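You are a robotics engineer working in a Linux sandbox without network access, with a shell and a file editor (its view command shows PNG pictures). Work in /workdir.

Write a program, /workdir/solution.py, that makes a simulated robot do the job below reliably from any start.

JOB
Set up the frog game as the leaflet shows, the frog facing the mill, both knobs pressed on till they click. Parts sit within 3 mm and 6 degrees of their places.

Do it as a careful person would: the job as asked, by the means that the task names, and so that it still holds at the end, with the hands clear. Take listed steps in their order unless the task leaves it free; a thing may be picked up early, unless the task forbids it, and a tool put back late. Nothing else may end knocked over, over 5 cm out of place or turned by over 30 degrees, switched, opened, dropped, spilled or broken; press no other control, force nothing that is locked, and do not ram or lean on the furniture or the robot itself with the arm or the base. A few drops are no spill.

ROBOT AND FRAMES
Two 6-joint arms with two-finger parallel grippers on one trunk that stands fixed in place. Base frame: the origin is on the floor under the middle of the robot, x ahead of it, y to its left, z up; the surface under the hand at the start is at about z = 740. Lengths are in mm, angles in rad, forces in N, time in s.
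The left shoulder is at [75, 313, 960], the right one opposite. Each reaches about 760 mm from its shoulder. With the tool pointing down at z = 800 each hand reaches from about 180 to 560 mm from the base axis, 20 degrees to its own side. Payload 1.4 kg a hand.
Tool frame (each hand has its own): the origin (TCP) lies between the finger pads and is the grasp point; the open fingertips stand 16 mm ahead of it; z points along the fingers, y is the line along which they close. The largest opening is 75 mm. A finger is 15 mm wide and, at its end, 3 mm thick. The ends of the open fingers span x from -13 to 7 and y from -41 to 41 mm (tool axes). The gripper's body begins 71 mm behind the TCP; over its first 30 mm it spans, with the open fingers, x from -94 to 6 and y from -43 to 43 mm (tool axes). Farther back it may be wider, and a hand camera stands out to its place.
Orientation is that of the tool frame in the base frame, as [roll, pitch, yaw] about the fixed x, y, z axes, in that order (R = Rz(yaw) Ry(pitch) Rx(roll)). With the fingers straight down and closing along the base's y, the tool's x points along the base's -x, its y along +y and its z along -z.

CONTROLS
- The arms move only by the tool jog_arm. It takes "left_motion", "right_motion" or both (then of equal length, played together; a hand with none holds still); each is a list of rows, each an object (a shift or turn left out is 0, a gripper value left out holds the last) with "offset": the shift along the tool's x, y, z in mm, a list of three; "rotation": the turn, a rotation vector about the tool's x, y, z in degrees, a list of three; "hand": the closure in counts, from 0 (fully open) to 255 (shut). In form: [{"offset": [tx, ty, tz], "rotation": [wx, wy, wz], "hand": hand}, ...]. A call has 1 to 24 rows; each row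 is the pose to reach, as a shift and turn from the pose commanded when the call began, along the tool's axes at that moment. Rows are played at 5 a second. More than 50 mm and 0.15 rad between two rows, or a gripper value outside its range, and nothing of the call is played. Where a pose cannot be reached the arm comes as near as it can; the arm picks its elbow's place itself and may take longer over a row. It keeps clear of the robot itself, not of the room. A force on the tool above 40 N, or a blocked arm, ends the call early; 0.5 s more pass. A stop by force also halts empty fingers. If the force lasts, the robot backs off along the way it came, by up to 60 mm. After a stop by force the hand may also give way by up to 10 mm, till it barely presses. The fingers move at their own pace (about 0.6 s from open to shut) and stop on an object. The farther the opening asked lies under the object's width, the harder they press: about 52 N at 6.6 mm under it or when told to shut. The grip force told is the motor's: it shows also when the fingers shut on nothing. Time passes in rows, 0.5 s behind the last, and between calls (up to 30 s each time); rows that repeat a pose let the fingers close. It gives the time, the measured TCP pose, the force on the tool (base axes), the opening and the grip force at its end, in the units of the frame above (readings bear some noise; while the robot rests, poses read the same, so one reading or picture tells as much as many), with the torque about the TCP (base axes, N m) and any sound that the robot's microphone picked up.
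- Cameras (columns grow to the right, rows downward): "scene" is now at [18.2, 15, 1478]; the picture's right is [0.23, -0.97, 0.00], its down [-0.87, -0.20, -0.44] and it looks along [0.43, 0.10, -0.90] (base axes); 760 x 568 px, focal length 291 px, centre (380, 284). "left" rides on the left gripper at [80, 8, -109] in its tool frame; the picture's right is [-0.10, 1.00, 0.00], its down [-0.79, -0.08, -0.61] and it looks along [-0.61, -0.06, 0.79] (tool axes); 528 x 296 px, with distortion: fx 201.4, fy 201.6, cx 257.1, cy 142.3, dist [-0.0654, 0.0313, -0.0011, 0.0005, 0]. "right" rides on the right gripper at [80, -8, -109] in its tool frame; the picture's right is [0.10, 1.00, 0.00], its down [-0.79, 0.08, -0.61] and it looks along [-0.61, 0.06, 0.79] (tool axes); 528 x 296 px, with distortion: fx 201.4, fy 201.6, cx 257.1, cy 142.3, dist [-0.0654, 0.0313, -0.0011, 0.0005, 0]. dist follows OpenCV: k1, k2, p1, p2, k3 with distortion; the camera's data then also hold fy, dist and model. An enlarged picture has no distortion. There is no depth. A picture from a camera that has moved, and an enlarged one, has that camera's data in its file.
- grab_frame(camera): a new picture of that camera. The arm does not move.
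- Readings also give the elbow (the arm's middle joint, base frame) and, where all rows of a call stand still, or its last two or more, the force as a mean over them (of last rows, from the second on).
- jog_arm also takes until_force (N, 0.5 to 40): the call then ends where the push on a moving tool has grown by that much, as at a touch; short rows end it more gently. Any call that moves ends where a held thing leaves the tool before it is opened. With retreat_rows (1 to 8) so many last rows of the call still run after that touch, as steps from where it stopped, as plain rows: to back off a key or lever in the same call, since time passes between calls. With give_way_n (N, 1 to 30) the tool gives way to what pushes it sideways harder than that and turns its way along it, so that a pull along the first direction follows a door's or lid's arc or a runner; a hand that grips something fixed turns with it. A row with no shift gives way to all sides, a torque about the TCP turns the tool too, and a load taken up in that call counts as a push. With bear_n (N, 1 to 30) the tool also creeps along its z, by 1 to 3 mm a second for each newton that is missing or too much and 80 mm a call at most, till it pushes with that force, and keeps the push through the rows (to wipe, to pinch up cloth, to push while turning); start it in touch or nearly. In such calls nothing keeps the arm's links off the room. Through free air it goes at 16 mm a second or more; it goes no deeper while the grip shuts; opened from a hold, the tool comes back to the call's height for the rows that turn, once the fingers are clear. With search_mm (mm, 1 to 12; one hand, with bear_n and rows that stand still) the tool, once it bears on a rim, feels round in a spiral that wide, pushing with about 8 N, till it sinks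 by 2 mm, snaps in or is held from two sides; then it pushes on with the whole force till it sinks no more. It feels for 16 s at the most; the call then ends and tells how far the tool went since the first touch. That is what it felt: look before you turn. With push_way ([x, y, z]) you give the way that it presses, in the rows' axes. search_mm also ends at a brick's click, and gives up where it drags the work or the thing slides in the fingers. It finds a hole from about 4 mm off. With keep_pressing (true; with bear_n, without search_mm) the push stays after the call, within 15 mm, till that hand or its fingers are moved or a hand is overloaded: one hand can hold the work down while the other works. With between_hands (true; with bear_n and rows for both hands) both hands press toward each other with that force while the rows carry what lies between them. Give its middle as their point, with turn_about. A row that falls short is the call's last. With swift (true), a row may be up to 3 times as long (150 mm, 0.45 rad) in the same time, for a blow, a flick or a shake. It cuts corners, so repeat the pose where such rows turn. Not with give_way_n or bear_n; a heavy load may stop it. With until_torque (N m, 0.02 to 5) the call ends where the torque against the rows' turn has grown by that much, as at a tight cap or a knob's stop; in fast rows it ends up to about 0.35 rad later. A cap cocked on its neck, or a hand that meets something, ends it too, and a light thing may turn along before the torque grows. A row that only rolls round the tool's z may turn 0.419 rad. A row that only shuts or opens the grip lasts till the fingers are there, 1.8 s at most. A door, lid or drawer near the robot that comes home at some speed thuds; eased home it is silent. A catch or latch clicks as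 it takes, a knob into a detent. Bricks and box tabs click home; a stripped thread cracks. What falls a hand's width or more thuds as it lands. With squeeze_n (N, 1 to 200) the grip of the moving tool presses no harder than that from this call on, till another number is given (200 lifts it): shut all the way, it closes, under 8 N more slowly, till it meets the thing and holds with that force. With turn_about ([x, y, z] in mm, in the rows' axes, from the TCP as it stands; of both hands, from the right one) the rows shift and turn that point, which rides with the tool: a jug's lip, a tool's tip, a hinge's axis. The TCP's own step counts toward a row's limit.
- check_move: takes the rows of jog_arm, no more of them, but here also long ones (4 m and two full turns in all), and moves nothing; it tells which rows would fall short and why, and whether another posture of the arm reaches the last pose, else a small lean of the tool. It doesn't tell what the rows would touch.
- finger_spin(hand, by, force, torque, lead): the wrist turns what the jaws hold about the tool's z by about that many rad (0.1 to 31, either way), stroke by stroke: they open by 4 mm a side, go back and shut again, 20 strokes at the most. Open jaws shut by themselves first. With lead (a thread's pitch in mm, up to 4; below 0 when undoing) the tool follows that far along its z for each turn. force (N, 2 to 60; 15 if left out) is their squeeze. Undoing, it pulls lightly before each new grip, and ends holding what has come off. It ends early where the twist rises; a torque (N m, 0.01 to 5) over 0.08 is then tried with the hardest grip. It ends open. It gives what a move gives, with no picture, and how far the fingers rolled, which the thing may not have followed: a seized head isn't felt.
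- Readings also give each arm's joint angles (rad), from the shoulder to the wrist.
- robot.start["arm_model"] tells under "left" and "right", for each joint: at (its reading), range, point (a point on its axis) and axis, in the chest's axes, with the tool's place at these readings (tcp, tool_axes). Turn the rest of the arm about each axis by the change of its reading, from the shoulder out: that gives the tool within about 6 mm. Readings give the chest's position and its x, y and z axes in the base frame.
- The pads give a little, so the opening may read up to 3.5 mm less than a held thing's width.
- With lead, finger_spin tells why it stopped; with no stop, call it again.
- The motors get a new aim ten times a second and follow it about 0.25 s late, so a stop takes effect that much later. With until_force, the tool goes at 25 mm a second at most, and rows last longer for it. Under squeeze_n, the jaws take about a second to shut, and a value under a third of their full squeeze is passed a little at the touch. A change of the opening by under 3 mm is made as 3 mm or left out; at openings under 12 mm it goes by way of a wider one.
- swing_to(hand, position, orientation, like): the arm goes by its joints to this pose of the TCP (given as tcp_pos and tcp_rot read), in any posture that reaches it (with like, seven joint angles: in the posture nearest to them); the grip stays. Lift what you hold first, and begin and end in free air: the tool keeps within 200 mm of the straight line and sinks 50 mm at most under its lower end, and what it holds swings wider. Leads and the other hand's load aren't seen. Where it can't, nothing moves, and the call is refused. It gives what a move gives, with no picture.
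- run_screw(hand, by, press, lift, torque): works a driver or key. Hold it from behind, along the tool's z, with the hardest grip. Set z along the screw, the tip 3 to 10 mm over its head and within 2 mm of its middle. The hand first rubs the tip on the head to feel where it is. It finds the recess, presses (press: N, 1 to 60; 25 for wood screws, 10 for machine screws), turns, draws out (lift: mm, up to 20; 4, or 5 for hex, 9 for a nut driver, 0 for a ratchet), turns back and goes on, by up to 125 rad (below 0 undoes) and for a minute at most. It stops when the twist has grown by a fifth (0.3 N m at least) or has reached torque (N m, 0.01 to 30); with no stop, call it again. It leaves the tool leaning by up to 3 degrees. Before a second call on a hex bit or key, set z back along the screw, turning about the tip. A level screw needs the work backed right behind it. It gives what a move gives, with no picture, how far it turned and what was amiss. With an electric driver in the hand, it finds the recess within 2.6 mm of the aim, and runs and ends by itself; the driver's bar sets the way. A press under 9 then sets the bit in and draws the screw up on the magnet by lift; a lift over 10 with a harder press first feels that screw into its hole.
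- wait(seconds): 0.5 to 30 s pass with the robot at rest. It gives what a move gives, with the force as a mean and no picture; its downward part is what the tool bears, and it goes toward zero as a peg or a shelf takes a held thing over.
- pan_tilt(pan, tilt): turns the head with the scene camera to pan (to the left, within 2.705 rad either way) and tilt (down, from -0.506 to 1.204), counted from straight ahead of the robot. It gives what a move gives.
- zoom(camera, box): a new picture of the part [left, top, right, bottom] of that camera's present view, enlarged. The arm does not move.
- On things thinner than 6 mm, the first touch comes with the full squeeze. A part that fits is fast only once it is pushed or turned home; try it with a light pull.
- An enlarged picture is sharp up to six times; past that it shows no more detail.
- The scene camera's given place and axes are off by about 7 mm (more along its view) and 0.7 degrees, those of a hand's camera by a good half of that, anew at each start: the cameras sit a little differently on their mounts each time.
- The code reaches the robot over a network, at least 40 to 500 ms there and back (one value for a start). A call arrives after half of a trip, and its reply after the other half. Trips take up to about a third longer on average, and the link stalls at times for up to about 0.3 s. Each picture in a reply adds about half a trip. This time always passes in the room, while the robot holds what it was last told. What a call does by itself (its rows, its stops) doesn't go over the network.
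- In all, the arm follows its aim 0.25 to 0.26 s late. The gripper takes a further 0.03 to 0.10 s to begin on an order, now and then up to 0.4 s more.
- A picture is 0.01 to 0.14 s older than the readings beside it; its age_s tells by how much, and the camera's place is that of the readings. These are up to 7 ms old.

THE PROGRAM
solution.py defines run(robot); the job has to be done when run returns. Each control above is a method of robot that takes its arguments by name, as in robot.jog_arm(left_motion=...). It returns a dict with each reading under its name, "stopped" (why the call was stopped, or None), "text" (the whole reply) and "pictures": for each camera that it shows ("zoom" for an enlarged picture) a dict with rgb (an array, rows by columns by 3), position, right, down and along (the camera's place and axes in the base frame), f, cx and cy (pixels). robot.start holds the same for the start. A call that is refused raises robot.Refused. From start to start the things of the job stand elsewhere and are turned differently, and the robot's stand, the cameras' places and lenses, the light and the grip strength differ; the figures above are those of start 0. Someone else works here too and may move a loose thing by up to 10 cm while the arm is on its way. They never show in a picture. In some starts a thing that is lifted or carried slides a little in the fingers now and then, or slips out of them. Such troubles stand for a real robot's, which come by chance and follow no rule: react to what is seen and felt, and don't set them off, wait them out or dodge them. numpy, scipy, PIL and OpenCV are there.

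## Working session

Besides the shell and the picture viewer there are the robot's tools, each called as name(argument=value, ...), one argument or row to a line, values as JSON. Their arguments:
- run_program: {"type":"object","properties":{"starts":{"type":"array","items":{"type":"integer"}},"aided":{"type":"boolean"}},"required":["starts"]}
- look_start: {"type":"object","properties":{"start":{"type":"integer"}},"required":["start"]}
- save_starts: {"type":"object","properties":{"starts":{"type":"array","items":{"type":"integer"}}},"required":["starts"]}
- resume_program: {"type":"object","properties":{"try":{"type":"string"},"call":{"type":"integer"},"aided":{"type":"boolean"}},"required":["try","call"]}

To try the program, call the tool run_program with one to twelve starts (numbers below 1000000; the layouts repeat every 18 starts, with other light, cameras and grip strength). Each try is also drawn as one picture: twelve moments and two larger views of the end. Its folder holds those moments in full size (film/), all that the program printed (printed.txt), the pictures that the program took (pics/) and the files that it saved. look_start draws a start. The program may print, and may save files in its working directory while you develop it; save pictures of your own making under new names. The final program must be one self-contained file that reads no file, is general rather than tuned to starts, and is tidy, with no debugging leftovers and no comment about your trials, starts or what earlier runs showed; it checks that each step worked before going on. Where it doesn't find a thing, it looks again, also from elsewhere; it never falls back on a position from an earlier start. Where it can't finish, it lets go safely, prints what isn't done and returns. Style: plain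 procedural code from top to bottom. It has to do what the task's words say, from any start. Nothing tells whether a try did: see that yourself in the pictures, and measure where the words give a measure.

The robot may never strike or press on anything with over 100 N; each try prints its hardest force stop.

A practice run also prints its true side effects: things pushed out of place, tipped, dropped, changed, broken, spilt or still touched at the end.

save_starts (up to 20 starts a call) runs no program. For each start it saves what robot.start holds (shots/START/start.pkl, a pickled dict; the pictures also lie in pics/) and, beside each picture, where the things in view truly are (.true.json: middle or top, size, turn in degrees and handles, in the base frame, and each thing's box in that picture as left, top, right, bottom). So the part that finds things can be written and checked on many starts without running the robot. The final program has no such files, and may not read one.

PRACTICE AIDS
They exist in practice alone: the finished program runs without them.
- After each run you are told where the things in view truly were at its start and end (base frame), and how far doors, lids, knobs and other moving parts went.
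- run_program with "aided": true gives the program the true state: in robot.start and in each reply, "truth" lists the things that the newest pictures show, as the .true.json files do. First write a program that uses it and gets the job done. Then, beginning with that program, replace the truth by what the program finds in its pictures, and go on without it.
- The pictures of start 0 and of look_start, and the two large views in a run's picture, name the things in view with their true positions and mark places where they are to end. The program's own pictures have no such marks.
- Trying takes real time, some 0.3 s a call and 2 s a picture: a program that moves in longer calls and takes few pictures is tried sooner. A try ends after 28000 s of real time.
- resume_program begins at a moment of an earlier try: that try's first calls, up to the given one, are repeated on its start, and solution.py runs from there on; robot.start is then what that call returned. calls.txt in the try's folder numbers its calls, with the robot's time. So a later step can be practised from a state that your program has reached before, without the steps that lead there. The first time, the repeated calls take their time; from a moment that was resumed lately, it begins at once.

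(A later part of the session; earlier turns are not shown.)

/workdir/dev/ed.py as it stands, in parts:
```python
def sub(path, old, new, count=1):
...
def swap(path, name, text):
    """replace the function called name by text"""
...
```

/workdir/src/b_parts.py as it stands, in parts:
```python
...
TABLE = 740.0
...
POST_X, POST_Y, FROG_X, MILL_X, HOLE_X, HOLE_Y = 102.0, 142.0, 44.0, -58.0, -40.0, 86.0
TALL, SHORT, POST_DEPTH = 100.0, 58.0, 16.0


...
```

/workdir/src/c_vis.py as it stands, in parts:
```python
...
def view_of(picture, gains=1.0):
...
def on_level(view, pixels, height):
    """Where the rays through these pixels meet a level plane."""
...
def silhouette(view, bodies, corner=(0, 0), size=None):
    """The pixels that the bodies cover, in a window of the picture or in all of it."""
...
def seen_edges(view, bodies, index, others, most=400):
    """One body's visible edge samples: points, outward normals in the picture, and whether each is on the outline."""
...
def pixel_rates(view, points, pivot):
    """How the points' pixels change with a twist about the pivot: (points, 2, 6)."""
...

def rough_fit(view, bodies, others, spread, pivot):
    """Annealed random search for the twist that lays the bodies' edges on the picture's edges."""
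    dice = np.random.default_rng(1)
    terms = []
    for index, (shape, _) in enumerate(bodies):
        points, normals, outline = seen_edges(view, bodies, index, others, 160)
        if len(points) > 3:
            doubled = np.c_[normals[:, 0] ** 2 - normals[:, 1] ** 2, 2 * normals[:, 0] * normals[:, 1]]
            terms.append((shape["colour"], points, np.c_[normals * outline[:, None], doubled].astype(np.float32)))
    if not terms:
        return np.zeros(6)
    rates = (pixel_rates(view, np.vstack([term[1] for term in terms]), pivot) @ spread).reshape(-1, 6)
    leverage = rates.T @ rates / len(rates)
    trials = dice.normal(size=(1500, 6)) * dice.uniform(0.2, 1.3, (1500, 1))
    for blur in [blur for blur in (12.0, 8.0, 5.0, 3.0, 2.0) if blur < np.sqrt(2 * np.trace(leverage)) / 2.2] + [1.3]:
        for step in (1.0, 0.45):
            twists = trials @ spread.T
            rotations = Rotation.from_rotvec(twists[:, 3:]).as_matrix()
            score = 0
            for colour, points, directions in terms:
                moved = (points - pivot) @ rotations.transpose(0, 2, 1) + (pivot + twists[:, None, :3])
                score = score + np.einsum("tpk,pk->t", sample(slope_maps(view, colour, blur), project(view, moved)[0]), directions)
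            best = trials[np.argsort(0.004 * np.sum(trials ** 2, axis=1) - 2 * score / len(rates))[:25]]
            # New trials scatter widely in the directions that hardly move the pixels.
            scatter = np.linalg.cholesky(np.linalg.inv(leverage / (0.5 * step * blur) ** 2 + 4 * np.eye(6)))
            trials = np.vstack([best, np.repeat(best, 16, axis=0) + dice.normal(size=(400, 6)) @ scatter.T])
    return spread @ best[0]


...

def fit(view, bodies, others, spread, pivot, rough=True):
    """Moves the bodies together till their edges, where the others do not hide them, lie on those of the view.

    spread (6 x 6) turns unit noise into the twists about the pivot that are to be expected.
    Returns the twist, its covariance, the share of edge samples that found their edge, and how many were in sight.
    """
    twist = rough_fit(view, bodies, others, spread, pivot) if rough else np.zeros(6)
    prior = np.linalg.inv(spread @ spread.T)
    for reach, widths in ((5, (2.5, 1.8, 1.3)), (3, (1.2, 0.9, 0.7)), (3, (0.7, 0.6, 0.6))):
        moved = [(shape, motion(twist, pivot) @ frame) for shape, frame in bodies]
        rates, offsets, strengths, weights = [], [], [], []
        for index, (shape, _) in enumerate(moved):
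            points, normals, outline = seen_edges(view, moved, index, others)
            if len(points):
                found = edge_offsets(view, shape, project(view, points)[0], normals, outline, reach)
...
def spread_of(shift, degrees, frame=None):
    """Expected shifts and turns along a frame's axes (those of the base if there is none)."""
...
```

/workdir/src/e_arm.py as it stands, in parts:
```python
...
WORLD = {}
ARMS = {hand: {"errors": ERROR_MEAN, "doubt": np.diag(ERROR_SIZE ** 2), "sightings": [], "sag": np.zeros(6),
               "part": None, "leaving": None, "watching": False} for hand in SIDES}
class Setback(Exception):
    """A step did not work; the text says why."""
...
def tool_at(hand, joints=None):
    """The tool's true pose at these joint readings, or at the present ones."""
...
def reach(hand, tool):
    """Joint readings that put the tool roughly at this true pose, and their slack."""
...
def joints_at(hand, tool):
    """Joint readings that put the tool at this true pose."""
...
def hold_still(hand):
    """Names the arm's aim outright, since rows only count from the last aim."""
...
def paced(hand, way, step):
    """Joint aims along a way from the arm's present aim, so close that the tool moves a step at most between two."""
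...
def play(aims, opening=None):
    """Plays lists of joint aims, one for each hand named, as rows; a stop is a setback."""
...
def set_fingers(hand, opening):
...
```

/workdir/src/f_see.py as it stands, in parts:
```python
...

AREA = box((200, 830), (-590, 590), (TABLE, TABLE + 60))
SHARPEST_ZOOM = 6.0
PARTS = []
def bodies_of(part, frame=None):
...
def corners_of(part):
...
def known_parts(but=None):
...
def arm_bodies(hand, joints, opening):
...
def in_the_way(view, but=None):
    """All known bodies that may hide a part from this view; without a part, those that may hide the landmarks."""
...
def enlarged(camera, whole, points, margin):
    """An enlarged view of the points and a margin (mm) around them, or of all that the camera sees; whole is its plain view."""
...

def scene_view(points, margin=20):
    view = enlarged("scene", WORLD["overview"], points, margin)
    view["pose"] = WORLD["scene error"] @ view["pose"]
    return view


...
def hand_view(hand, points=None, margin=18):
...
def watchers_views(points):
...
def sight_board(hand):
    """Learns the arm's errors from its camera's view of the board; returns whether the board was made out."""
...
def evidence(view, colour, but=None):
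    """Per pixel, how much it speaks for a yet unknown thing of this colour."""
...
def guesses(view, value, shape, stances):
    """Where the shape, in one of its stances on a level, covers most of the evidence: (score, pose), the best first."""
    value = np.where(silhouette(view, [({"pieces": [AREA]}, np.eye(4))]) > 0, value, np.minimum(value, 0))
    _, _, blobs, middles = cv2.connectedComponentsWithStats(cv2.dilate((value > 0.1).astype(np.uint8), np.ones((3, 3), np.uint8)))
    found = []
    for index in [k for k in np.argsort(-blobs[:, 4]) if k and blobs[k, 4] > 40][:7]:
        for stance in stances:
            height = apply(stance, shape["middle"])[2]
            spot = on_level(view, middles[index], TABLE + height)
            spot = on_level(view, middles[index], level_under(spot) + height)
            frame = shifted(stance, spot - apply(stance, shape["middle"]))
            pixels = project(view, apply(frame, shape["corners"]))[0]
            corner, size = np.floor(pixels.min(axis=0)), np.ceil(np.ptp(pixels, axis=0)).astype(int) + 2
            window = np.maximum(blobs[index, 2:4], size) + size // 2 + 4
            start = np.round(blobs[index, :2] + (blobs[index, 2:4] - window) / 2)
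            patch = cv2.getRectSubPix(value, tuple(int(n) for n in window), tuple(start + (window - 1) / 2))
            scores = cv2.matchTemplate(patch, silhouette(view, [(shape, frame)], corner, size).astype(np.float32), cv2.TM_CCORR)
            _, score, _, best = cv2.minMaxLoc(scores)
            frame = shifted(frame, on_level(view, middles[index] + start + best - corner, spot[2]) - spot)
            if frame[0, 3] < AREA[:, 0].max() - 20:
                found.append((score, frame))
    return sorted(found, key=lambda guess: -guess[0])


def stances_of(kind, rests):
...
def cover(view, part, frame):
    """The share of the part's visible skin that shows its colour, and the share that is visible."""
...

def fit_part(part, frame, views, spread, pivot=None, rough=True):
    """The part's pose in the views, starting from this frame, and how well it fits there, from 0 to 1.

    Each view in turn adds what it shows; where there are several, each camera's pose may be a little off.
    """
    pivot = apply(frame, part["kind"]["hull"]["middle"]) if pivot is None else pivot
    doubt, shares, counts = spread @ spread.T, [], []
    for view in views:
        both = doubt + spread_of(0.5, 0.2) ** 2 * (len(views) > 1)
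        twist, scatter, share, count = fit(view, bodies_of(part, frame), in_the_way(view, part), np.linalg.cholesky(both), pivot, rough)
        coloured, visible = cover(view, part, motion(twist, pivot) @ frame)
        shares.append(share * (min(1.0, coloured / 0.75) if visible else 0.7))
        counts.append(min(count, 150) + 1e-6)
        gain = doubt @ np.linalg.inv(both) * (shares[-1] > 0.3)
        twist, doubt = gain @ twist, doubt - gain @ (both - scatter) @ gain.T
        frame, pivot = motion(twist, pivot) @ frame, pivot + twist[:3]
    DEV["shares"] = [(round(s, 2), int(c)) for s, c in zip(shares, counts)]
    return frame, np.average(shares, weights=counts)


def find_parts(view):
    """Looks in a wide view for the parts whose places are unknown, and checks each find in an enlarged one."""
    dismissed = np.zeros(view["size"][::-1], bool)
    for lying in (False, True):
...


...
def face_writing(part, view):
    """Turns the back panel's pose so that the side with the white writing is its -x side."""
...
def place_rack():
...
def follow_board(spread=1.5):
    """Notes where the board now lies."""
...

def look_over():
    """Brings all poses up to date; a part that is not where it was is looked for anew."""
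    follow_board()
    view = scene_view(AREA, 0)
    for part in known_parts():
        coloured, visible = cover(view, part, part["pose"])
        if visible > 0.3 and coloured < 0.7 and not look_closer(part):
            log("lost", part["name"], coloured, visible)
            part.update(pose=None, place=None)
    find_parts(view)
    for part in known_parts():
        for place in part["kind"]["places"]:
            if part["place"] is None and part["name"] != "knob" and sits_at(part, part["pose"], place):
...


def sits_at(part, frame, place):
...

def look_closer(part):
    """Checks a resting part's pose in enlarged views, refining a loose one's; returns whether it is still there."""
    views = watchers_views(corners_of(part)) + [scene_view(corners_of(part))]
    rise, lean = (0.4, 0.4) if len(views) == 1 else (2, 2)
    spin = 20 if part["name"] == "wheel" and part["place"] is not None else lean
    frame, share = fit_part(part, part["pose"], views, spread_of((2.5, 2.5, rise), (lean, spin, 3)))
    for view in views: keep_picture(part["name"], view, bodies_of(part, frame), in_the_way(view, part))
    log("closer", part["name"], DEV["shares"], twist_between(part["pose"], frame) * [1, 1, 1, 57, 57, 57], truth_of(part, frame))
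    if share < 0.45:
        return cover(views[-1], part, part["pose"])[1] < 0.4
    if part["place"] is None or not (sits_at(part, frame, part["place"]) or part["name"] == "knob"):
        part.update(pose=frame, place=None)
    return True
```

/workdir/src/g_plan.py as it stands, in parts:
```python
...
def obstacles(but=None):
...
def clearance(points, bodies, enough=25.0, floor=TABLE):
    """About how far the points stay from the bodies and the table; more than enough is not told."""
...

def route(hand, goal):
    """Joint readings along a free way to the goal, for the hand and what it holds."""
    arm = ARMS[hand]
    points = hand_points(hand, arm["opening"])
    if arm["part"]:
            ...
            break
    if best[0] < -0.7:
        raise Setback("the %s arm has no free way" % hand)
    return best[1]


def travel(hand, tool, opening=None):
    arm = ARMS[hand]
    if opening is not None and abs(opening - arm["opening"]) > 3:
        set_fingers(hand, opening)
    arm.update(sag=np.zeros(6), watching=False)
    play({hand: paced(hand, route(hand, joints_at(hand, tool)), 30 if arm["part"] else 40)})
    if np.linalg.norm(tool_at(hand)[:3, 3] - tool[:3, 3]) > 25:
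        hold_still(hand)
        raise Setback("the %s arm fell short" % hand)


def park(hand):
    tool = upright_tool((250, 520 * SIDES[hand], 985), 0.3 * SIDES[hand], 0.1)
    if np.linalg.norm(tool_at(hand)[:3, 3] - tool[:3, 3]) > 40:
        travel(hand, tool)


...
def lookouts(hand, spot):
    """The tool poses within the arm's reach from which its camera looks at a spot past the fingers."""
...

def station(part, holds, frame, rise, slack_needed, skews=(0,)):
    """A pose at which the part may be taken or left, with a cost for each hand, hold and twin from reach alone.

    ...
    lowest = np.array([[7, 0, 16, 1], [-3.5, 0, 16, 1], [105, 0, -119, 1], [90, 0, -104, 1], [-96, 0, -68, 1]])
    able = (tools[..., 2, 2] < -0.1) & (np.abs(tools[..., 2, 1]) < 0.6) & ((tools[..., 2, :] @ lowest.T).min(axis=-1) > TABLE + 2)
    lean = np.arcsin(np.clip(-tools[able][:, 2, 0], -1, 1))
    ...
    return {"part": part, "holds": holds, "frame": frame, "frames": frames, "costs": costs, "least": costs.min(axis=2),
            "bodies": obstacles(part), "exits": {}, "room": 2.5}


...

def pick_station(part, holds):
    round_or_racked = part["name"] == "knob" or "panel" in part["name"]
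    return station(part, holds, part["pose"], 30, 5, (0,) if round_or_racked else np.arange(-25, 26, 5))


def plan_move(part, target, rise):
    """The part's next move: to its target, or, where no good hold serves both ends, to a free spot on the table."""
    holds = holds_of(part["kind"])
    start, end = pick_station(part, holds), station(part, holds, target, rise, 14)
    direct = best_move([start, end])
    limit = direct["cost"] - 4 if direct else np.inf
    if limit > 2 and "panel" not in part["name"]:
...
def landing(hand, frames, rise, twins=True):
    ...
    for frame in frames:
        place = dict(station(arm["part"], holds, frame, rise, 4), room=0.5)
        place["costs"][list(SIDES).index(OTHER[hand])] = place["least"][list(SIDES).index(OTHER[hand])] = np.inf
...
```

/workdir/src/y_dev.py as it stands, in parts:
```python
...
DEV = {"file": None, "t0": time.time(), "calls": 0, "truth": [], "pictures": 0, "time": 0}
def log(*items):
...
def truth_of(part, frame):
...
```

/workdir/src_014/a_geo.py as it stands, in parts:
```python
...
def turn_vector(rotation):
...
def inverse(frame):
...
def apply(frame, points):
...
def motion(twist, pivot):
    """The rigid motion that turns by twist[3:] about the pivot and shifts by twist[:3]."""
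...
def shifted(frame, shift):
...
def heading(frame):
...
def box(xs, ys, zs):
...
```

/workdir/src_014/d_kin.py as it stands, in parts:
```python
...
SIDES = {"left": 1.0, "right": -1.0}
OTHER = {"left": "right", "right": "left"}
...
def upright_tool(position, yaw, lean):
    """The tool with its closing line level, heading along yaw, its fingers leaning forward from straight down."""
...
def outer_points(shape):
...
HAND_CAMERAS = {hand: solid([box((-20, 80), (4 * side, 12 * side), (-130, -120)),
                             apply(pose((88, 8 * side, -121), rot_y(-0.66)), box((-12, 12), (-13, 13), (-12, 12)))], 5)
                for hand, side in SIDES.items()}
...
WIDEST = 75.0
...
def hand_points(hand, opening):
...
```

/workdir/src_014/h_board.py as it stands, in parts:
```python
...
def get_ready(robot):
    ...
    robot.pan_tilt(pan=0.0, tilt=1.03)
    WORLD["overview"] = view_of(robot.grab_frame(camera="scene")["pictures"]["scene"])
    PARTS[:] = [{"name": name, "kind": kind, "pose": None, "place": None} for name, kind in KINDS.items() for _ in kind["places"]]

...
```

```bash
cd /workdir
python - <<'E'
exec(open('/workdir/dev/ed.py').read())
f='f_see.py'
sub(f,'AREA = box((200, 830), (-590, 590), (TABLE, TABLE + 60))','AREA = box((180, 830), (-670, 670), (TABLE, TABLE + 60))')
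swap(f,'fit_part','''
def fit_in_turn(part, frame, views, spread, pivot):
    """Lets each view in turn add what it shows of the part's pose; a view says little about distance and tilt."""
    doubt, shares, counts = spread @ spread.T, [], []
    for view in views:
        distance = np.linalg.norm(pivot - view["pose"][:3, 3])
        aside = 0.5 * (len(views) > 1)
        error = spread_of((aside, aside, 0.012 * distance), (0.6, 0.6, 0.4 * aside), view["pose"])
        both = doubt + error @ error.T
        twist, scatter, share, count = fit(view, bodies_of(part, frame), in_the_way(view, part), np.linalg.cholesky(both), pivot)
        coloured, visible = cover(view, part, motion(twist, pivot) @ frame)
        shares.append(share * (min(1.0, coloured / 0.6) if visible else 0.7))
        counts.append(min(count, 150) + 1e-6)
        gain = doubt @ np.linalg.inv(both) * (shares[-1] > 0.3)
        twist, doubt = gain @ twist, doubt - gain @ (both - scatter) @ gain.T
        frame, pivot = motion(twist, pivot) @ frame, pivot + twist[:3]
    DEV["shares"] = {view["camera"][0]: (round(s, 2), int(c)) for view, s, c in zip(views, shares, counts)}
    return frame, np.average(shares, weights=counts)


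def fit_part(part, frame, views, spreads, pivot=None):
    """The part's pose in the views and how well it fits there, from 0 to 1; it may be off this frame by ever wider spreads."""
    given = pivot
    pivot = apply(frame, part["kind"]["hull"]["middle"]) if pivot is None else pivot
    best = (frame, -1.0)
    for wider, spread in enumerate(spreads):
        for order in (1, -1)[:len(views)]:
            if best[1] < 0.85 - 0.08 * wider:
                seen, share = fit_in_turn(part, frame, views[::order], spread, pivot)
                if share - 0.04 * wider > best[1]: kept = (wider, DEV["shares"])
                best = max(best, (seen, share - 0.04 * wider), key=lambda result: result[1])
    record(part, frame, views, spreads, given, best, kept)
    return best
''')
swap(f,'find_parts','''
def missing_parts():
    return [part for part in PARTS if part["pose"] is None]


def find_parts(view, manners=("upright", "lying")):
    """Looks in a wide view for the parts whose places are unknown, and checks each find in an enlarged one."""
    for manner in manners:
        for colour in ("green", "red", "blue", "yellow", "brown"):
            dismissed = np.zeros(view["size"][::-1], bool)
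            for _ in range(8):
                lost = {part["name"]: part for part in missing_parts() if part["kind"]["colour"] == colour}
                if not lost:
                    break
                value, found = np.where(dismissed, np.float32(-0.04), evidence(view, colour)), []
                for part in lost.values():
                    kind = part["kind"]
                    rests = {"upright": [shifted(kind["rests"][0], SLOT_FLOOR * Z * ("panel" in part["name"]))], "lying": kind["rests"],
                             "leaning": [shifted(rest, 12 * Z) for rest in kind["rests"]]}[manner]
                    found += [guess + (part,) for guess in guesses(view, value, kind["shapes"][0], stances_of(kind, rests))]
                found = sorted([guess for guess in found if guess[0] > 8], key=lambda guess: -guess[0])
                if not found:
                    break
                if not confirm(view["camera"], found, manner):
                    dismissed |= silhouette(view, bodies_of(found[0][2], found[0][1])) > 0
            if "rack" not in WORLD and colour == "green":
                place_rack()
''')
swap(f,'confirm','''
def confirm(camera, found, manner):
    """Fits the best few guesses at the best one's spot to an enlarged view, and notes the one that fits."""
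    best_score, best_frame, best_part = found[0]
    spot, corners = (apply(best_frame, best_part["kind"]["hull"][key]) for key in ("middle", "corners"))
    view = scene_view(corners, 30) if camera == "scene" else hand_view(camera, corners, 30)
    rise, tilt, most = {"upright": (0.5, 0.4, 4), "lying": (0.7, 3, 8), "leaning": (9, 18, 12)}[manner]
    tried, fits = [], []
    for score, frame, part in found:
        kind = part["kind"]
        near = np.linalg.norm(apply(frame, kind["hull"]["middle"]) - spot) < 35
        new = all(other is not part or np.linalg.norm(turn_vector(inverse(before) @ frame @ twin)) > 0.35
                  for other, before in tried for twin in kind["twins"])
        if near and new and score > 0.6 * best_score and len(tried) < most:
            tried.append((part, frame))
            frame, share = fit_part(part, frame, [view], [spread_of((shift, shift, rise), (tilt, tilt, 9)) for shift in (3.5, 9)])
            fits.append((share + 0.25 * score / best_score, share, frame, part))
    _, share, frame, part = max(fits, key=lambda result: result[0])
    log("confirm", camera, manner, part["name"], best_score, frame[:3, 3], np.degrees(heading(frame)), [(f[3]["name"][:5], round(f[1], 2)) for f in fits], truth_of(part, frame))
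    if share > 0.55:
        part.update(pose=frame, unsure=manner == "leaning")
        if part["name"] == "back panel":
            face_writing(part, view)
    return share > 0.55
''')
sub(f,'''    value = np.where(silhouette(view, [({"pieces": [AREA]}, np.eye(4))]) > 0, value, np.minimum(value, 0))
''','''    spots = on_level(view, np.dstack(np.meshgrid(*map(np.arange, view["size"]))), AREA[:, 2].mean())
    value = np.where(((spots > AREA.min(axis=0) - 20) & (spots < AREA.max(axis=0) + 20)).all(axis=2), value, np.minimum(value, 0))
''')
swap(f,'look_over','''
def look_over():
    """Brings all poses up to date; a part that is not where it was is looked for anew."""
    follow_board()
    view = scene_view(None)
    for part in known_parts():
        coloured, visible = cover(view, part, part["pose"])
        if visible > 0.3 and coloured < (0.7 if part["place"] is None else 0.4) and not look_closer(part):
            log("lost", part["name"], coloured, visible)
            part.update(pose=None, place=None)
    find_parts(view)
''')
swap(f,'look_closer','''
def look_closer(part):
    """Measures a resting part's pose in enlarged views, and notes whether it sits in a place; returns whether it is still there."""
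    views = watchers_views(corners_of(part)) + [scene_view(corners_of(part), 25)]
    sizes = ((2.5, 0.4, 0.4), (8, 0.4, 0.4)) if len(views) == 1 else ((2, 1.5, 1.5), (5, 6, 7))
    spin = 20 if part["name"] == "wheel" and part["place"] is not None else 0
    frame, share = fit_part(part, part["pose"], views, [spread_of((shift, shift, rise), (tilt, tilt + spin, max(3, tilt)))
                                                        for shift, rise, tilt in sizes])
    if share < 0.45:
        return cover(views[-1], part, part["pose"])[1] < 0.4
    free = [place for place in part["kind"]["places"] if not any(other["place"] is place for other in PARTS if other is not part)]
    place = next((place for place in free if sits_at(part, frame, place)), None)
    if part["name"] == "knob":
        place = part["place"] if np.linalg.norm(frame[:3, 3] - part["pose"][:3, 3]) < 8 else None
    part.update(pose=frame if place is None else WORLD["board"] @ place, place=place, unsure=False)
    return True
''')
sub(f,'''def scene_view(points, margin=20):
    view = enlarged("scene", WORLD["overview"], points, margin)''','''def scene_view(points, margin=20):
    view = enlarged("scene", WORLD["overview"], AREA if points is None else points, margin)''')
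sub('h_board.py','scene_view(AREA, 0)','scene_view(None)',0)
sub('b_parts.py','TALL, SHORT, POST_DEPTH = 100.0, 58.0, 16.0','TALL, SHORT, POST_DEPTH = 100.0, 58.0, 16.0\nSLOTS, SLOT_FLOOR = (-50.0, 0.0, 50.0), 5.0  # of the rack that the panels stand in')
sub('c_vis.py','def fit(view, bodies, others, spread, pivot, rough=True):','def fit(view, bodies, others, spread, pivot):')
sub('c_vis.py','rough_fit(view, bodies, others, spread, pivot) if rough else np.zeros(6)','rough_fit(view, bodies, others, spread, pivot)')

g='g_plan.py'
swap(g,'insight','''
def insight(view, part, frame, others):
    """How closely a camera would fix the part's pose: the inverse of its twist's covariance."""
    others = [body for body in others if body[0] is not HAND_CAMERAS.get(view["camera"])]
    points, normals, _ = seen_edges(view, bodies_of(part, frame), 0, others, 120)
    rates = np.einsum("pk,pkj->pj", normals, pixel_rates(view, points, frame[:3, 3]))
    return rates.T @ rates / 4


def view_from(hand, tool):
    return dict(ARMS[hand]["mount"], pose=tool @ ARMS[hand]["mount"]["pose"], camera=hand)
''')
swap(g,'watch','''
def watch(hand, part, scenes, keep_off):
    """Sends the hand to where its camera adds most to what is seen of the part, clear of the bodies to keep off.

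    Each scene is a pose of the part, the view that there already is of it, and the other arm's bodies then.
    """
    things, hull = obstacles(part), part["kind"]["hull"]
    keep_off = keep_off + [body for frame, _, arm in scenes for body in arm + [(hull, frame)]]
    known = [np.linalg.inv(spread_of(3, 3) ** 2) + insight(view, part, frame, things + arm) for frame, view, arm in scenes]
    scale = np.r_[np.ones(3), 0.5 * hull["radius"] ** 2 * np.array([1, 1, len(part["kind"]["twins"]) < 24])]
    options = []
    for tool in lookouts(hand, apply(scenes[0][0], hull["middle"])):
        points, own = apply(tool, hand_points(hand, WIDEST)), arm_bodies(hand, reach(hand, tool)[0], WIDEST)
        links = np.vstack([apply(frame, outer_points(shape)) for shape, frame in own[-2:]])
        room = min(clearance(points, things, 30) + 20, clearance(points, keep_off, 70), clearance(links, keep_off, 40) + 30)
        if room > 42:
            doubts = [np.linalg.inv(before + insight(view_from(hand, tool), part, frame, things + arm + own))
                      for before, (frame, _, arm) in zip(known, scenes)]
            options.append((np.mean([np.sqrt(np.diag(doubt) @ scale) for doubt in doubts]) - room / 200, tool))
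    for cost, tool in sorted(options, key=lambda option: option[0])[:4]:
        if route(hand, joints_at(hand, tool), WIDEST):
            log("watch", hand, len(options), cost, tool[:3, 3] - scenes[0][0][:3, 3], tool[:3, 2] * 10)
            travel(hand, tool, WIDEST)
            ARMS[hand]["watching"] = sight_board(hand)
            if ARMS[hand]["watching"]:
                return


def inspect(part):
    """Measures a part's pose with a hand's camera as well as the scene camera."""
    hand = "left" if part["pose"][1, 3] > 0 else "right"
    other = ARMS[OTHER[hand]]
    watch(hand, part, [(part["pose"], WORLD["overview"], arm_bodies(OTHER[hand], other["joints"], other["opening"]))], [])
    if not (look_closer(part) and look_closer(part)):
        part.update(pose=None, place=None)
    park(hand)


def search():
    """Looks for missing parts in any position, and from elsewhere: with the arms moved, and through the hands' cameras."""
    manners = ("upright", "lying", "leaning")
    find_parts(scene_view(None), manners[2:])
    for hand, side in SIDES.items():
        for x, y, yaw in ((330, 60, -0.3), (400, 300, 0.2), (520, 130, -0.9), (500, 380, -0.9), (330, 330, -1.7), (330, 420, 1.0)):
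            if missing_parts():
                travel(hand, upright_tool((x, side * y, 960), side * yaw, 0.15), WIDEST)
                find_parts(hand_view(hand), manners)
                find_parts(scene_view(None), manners)
        park(hand)
''')
sub(g,'''def route(hand, goal):
    """Joint readings along a free way to the goal, for the hand and what it holds."""
    arm = ARMS[hand]
    points = hand_points(hand, arm["opening"])''','''def route(hand, goal, opening):
    """Joint readings along a free way to the goal, for the hand and what it holds; None if there is no such way."""
    arm = ARMS[hand]
    points = hand_points(hand, opening)''')
sub(g,'''    if best[0] < -0.7:
        raise Setback("the %s arm has no free way" % hand)
    return best[1]
''','''    return best[1] if best[0] > -0.7 else None
''')
swap(g,'travel','''
def travel(hand, tool, opening=None):
    arm = ARMS[hand]
    if opening is not None and abs(opening - arm["opening"]) > 3:
        set_fingers(hand, opening)
    way = route(hand, joints_at(hand, tool), arm["opening"])
    if not way:
        raise Setback("the %s arm has no free way" % hand)
    arm.update(sag=np.zeros(6), watching=False)
    play({hand: paced(hand, way, 30 if arm["part"] else 40)})
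    miss = np.linalg.norm(tool_at(hand)[:3, 3] - tool[:3, 3])
    if miss > 9: log("travel miss", hand, tool_at(hand)[:3, 3] - tool[:3, 3], tool[:3, 3])
    if miss > 25:
        hold_still(hand)
        raise Setback("the %s arm fell short" % hand)
''')
swap(g,'pick_station','''
def pick_station(part, holds):
    """The station at which a part is taken; holds like those that have let it down before cost more."""
    round_or_racked = part["name"] == "knob" or "panel" in part["name"]
    place = station(part, holds, part["pose"], 30, 5, (0,) if round_or_racked else np.arange(-25, 26, 5))
    for hand, hold in part["tried"]:
        alike = np.einsum("hij,ij->h", holds["tools"][:, :3, :3], hold[:3, :3]) > 2.85
        for key in ("costs", "least"):
            place[key][list(SIDES).index(hand), alike] += 1.5
    return place
''')
sub(g,'''def station(part, holds, frame, rise, slack_needed, skews=(0,)):''','''def station(part, holds, frame, rise, slack_needed, skews=(0,), room=2.5):''')
sub(g,'''.min(axis=-1) > TABLE + 2)''','''.min(axis=-1) > TABLE + room - 1)''')
sub(g,'''"exits": {}, "room": 2.5}''','''"exits": {}, "room": room}''')
sub(g,'''place = dict(station(arm["part"], holds, frame, rise, 4), room=0.5)''','''place = station(arm["part"], holds, frame, rise, 4, room=0.2)''')
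sub('h_board.py','''"pose": None, "place": None} for name''','''"pose": None, "place": None, "unsure": False, "tried": []}
                for name''')
sub('h_board.py','''    WORLD["overview"] = view_of(robot.grab_frame(camera="scene")["pictures"]["scene"])''','''    WORLD["overview"] = dict(view_of(robot.grab_frame(camera="scene")["pictures"]["scene"]), camera="scene")''')
E
```

```text
(no output)
```

```bash
cd /workdir; wc -l src/*.py; ls runs | tail -20; ls dev
```

```text
   164 src/a_geo.py
   140 src/b_parts.py
   219 src/c_vis.py
   125 src/d_kin.py
   123 src/e_arm.py
   388 src/f_see.py
   321 src/g_plan.py
   126 src/h_board.py
   337 src/i_handle.py
    73 src/y_dev.py
    70 src/z_run.py
  2086 total
008_start1
009_start1
009_start3
010_start0
010_start1
011_start0
011_start3
012_start0
012_start12
012_start3
013_start0
014_start0
014_start3
014_start5
015_start0
015_start12
015_start16
015_start3
015_start5
015_start7
b0.py
build.sh
cal.pkl
cal1.py
e1.py
e2.py
e3.py
ed.py
errs.pkl
f2.py
g0.py
g1.py
g2.py
g3.py
g4.py
g5.py
j0.py
j1.py
k0.py
k1.py
kin.py
kn.py
l0.py
lg.sh
lib.py
looks.py
m.png
mont.py
mv0.py
o1.txt
o2.txt
old_kin.py
p0.py
p1.py
p2.py
q0.py
sf.py
slips.py
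t0.py
v0.py
v1.py
zp.py
```

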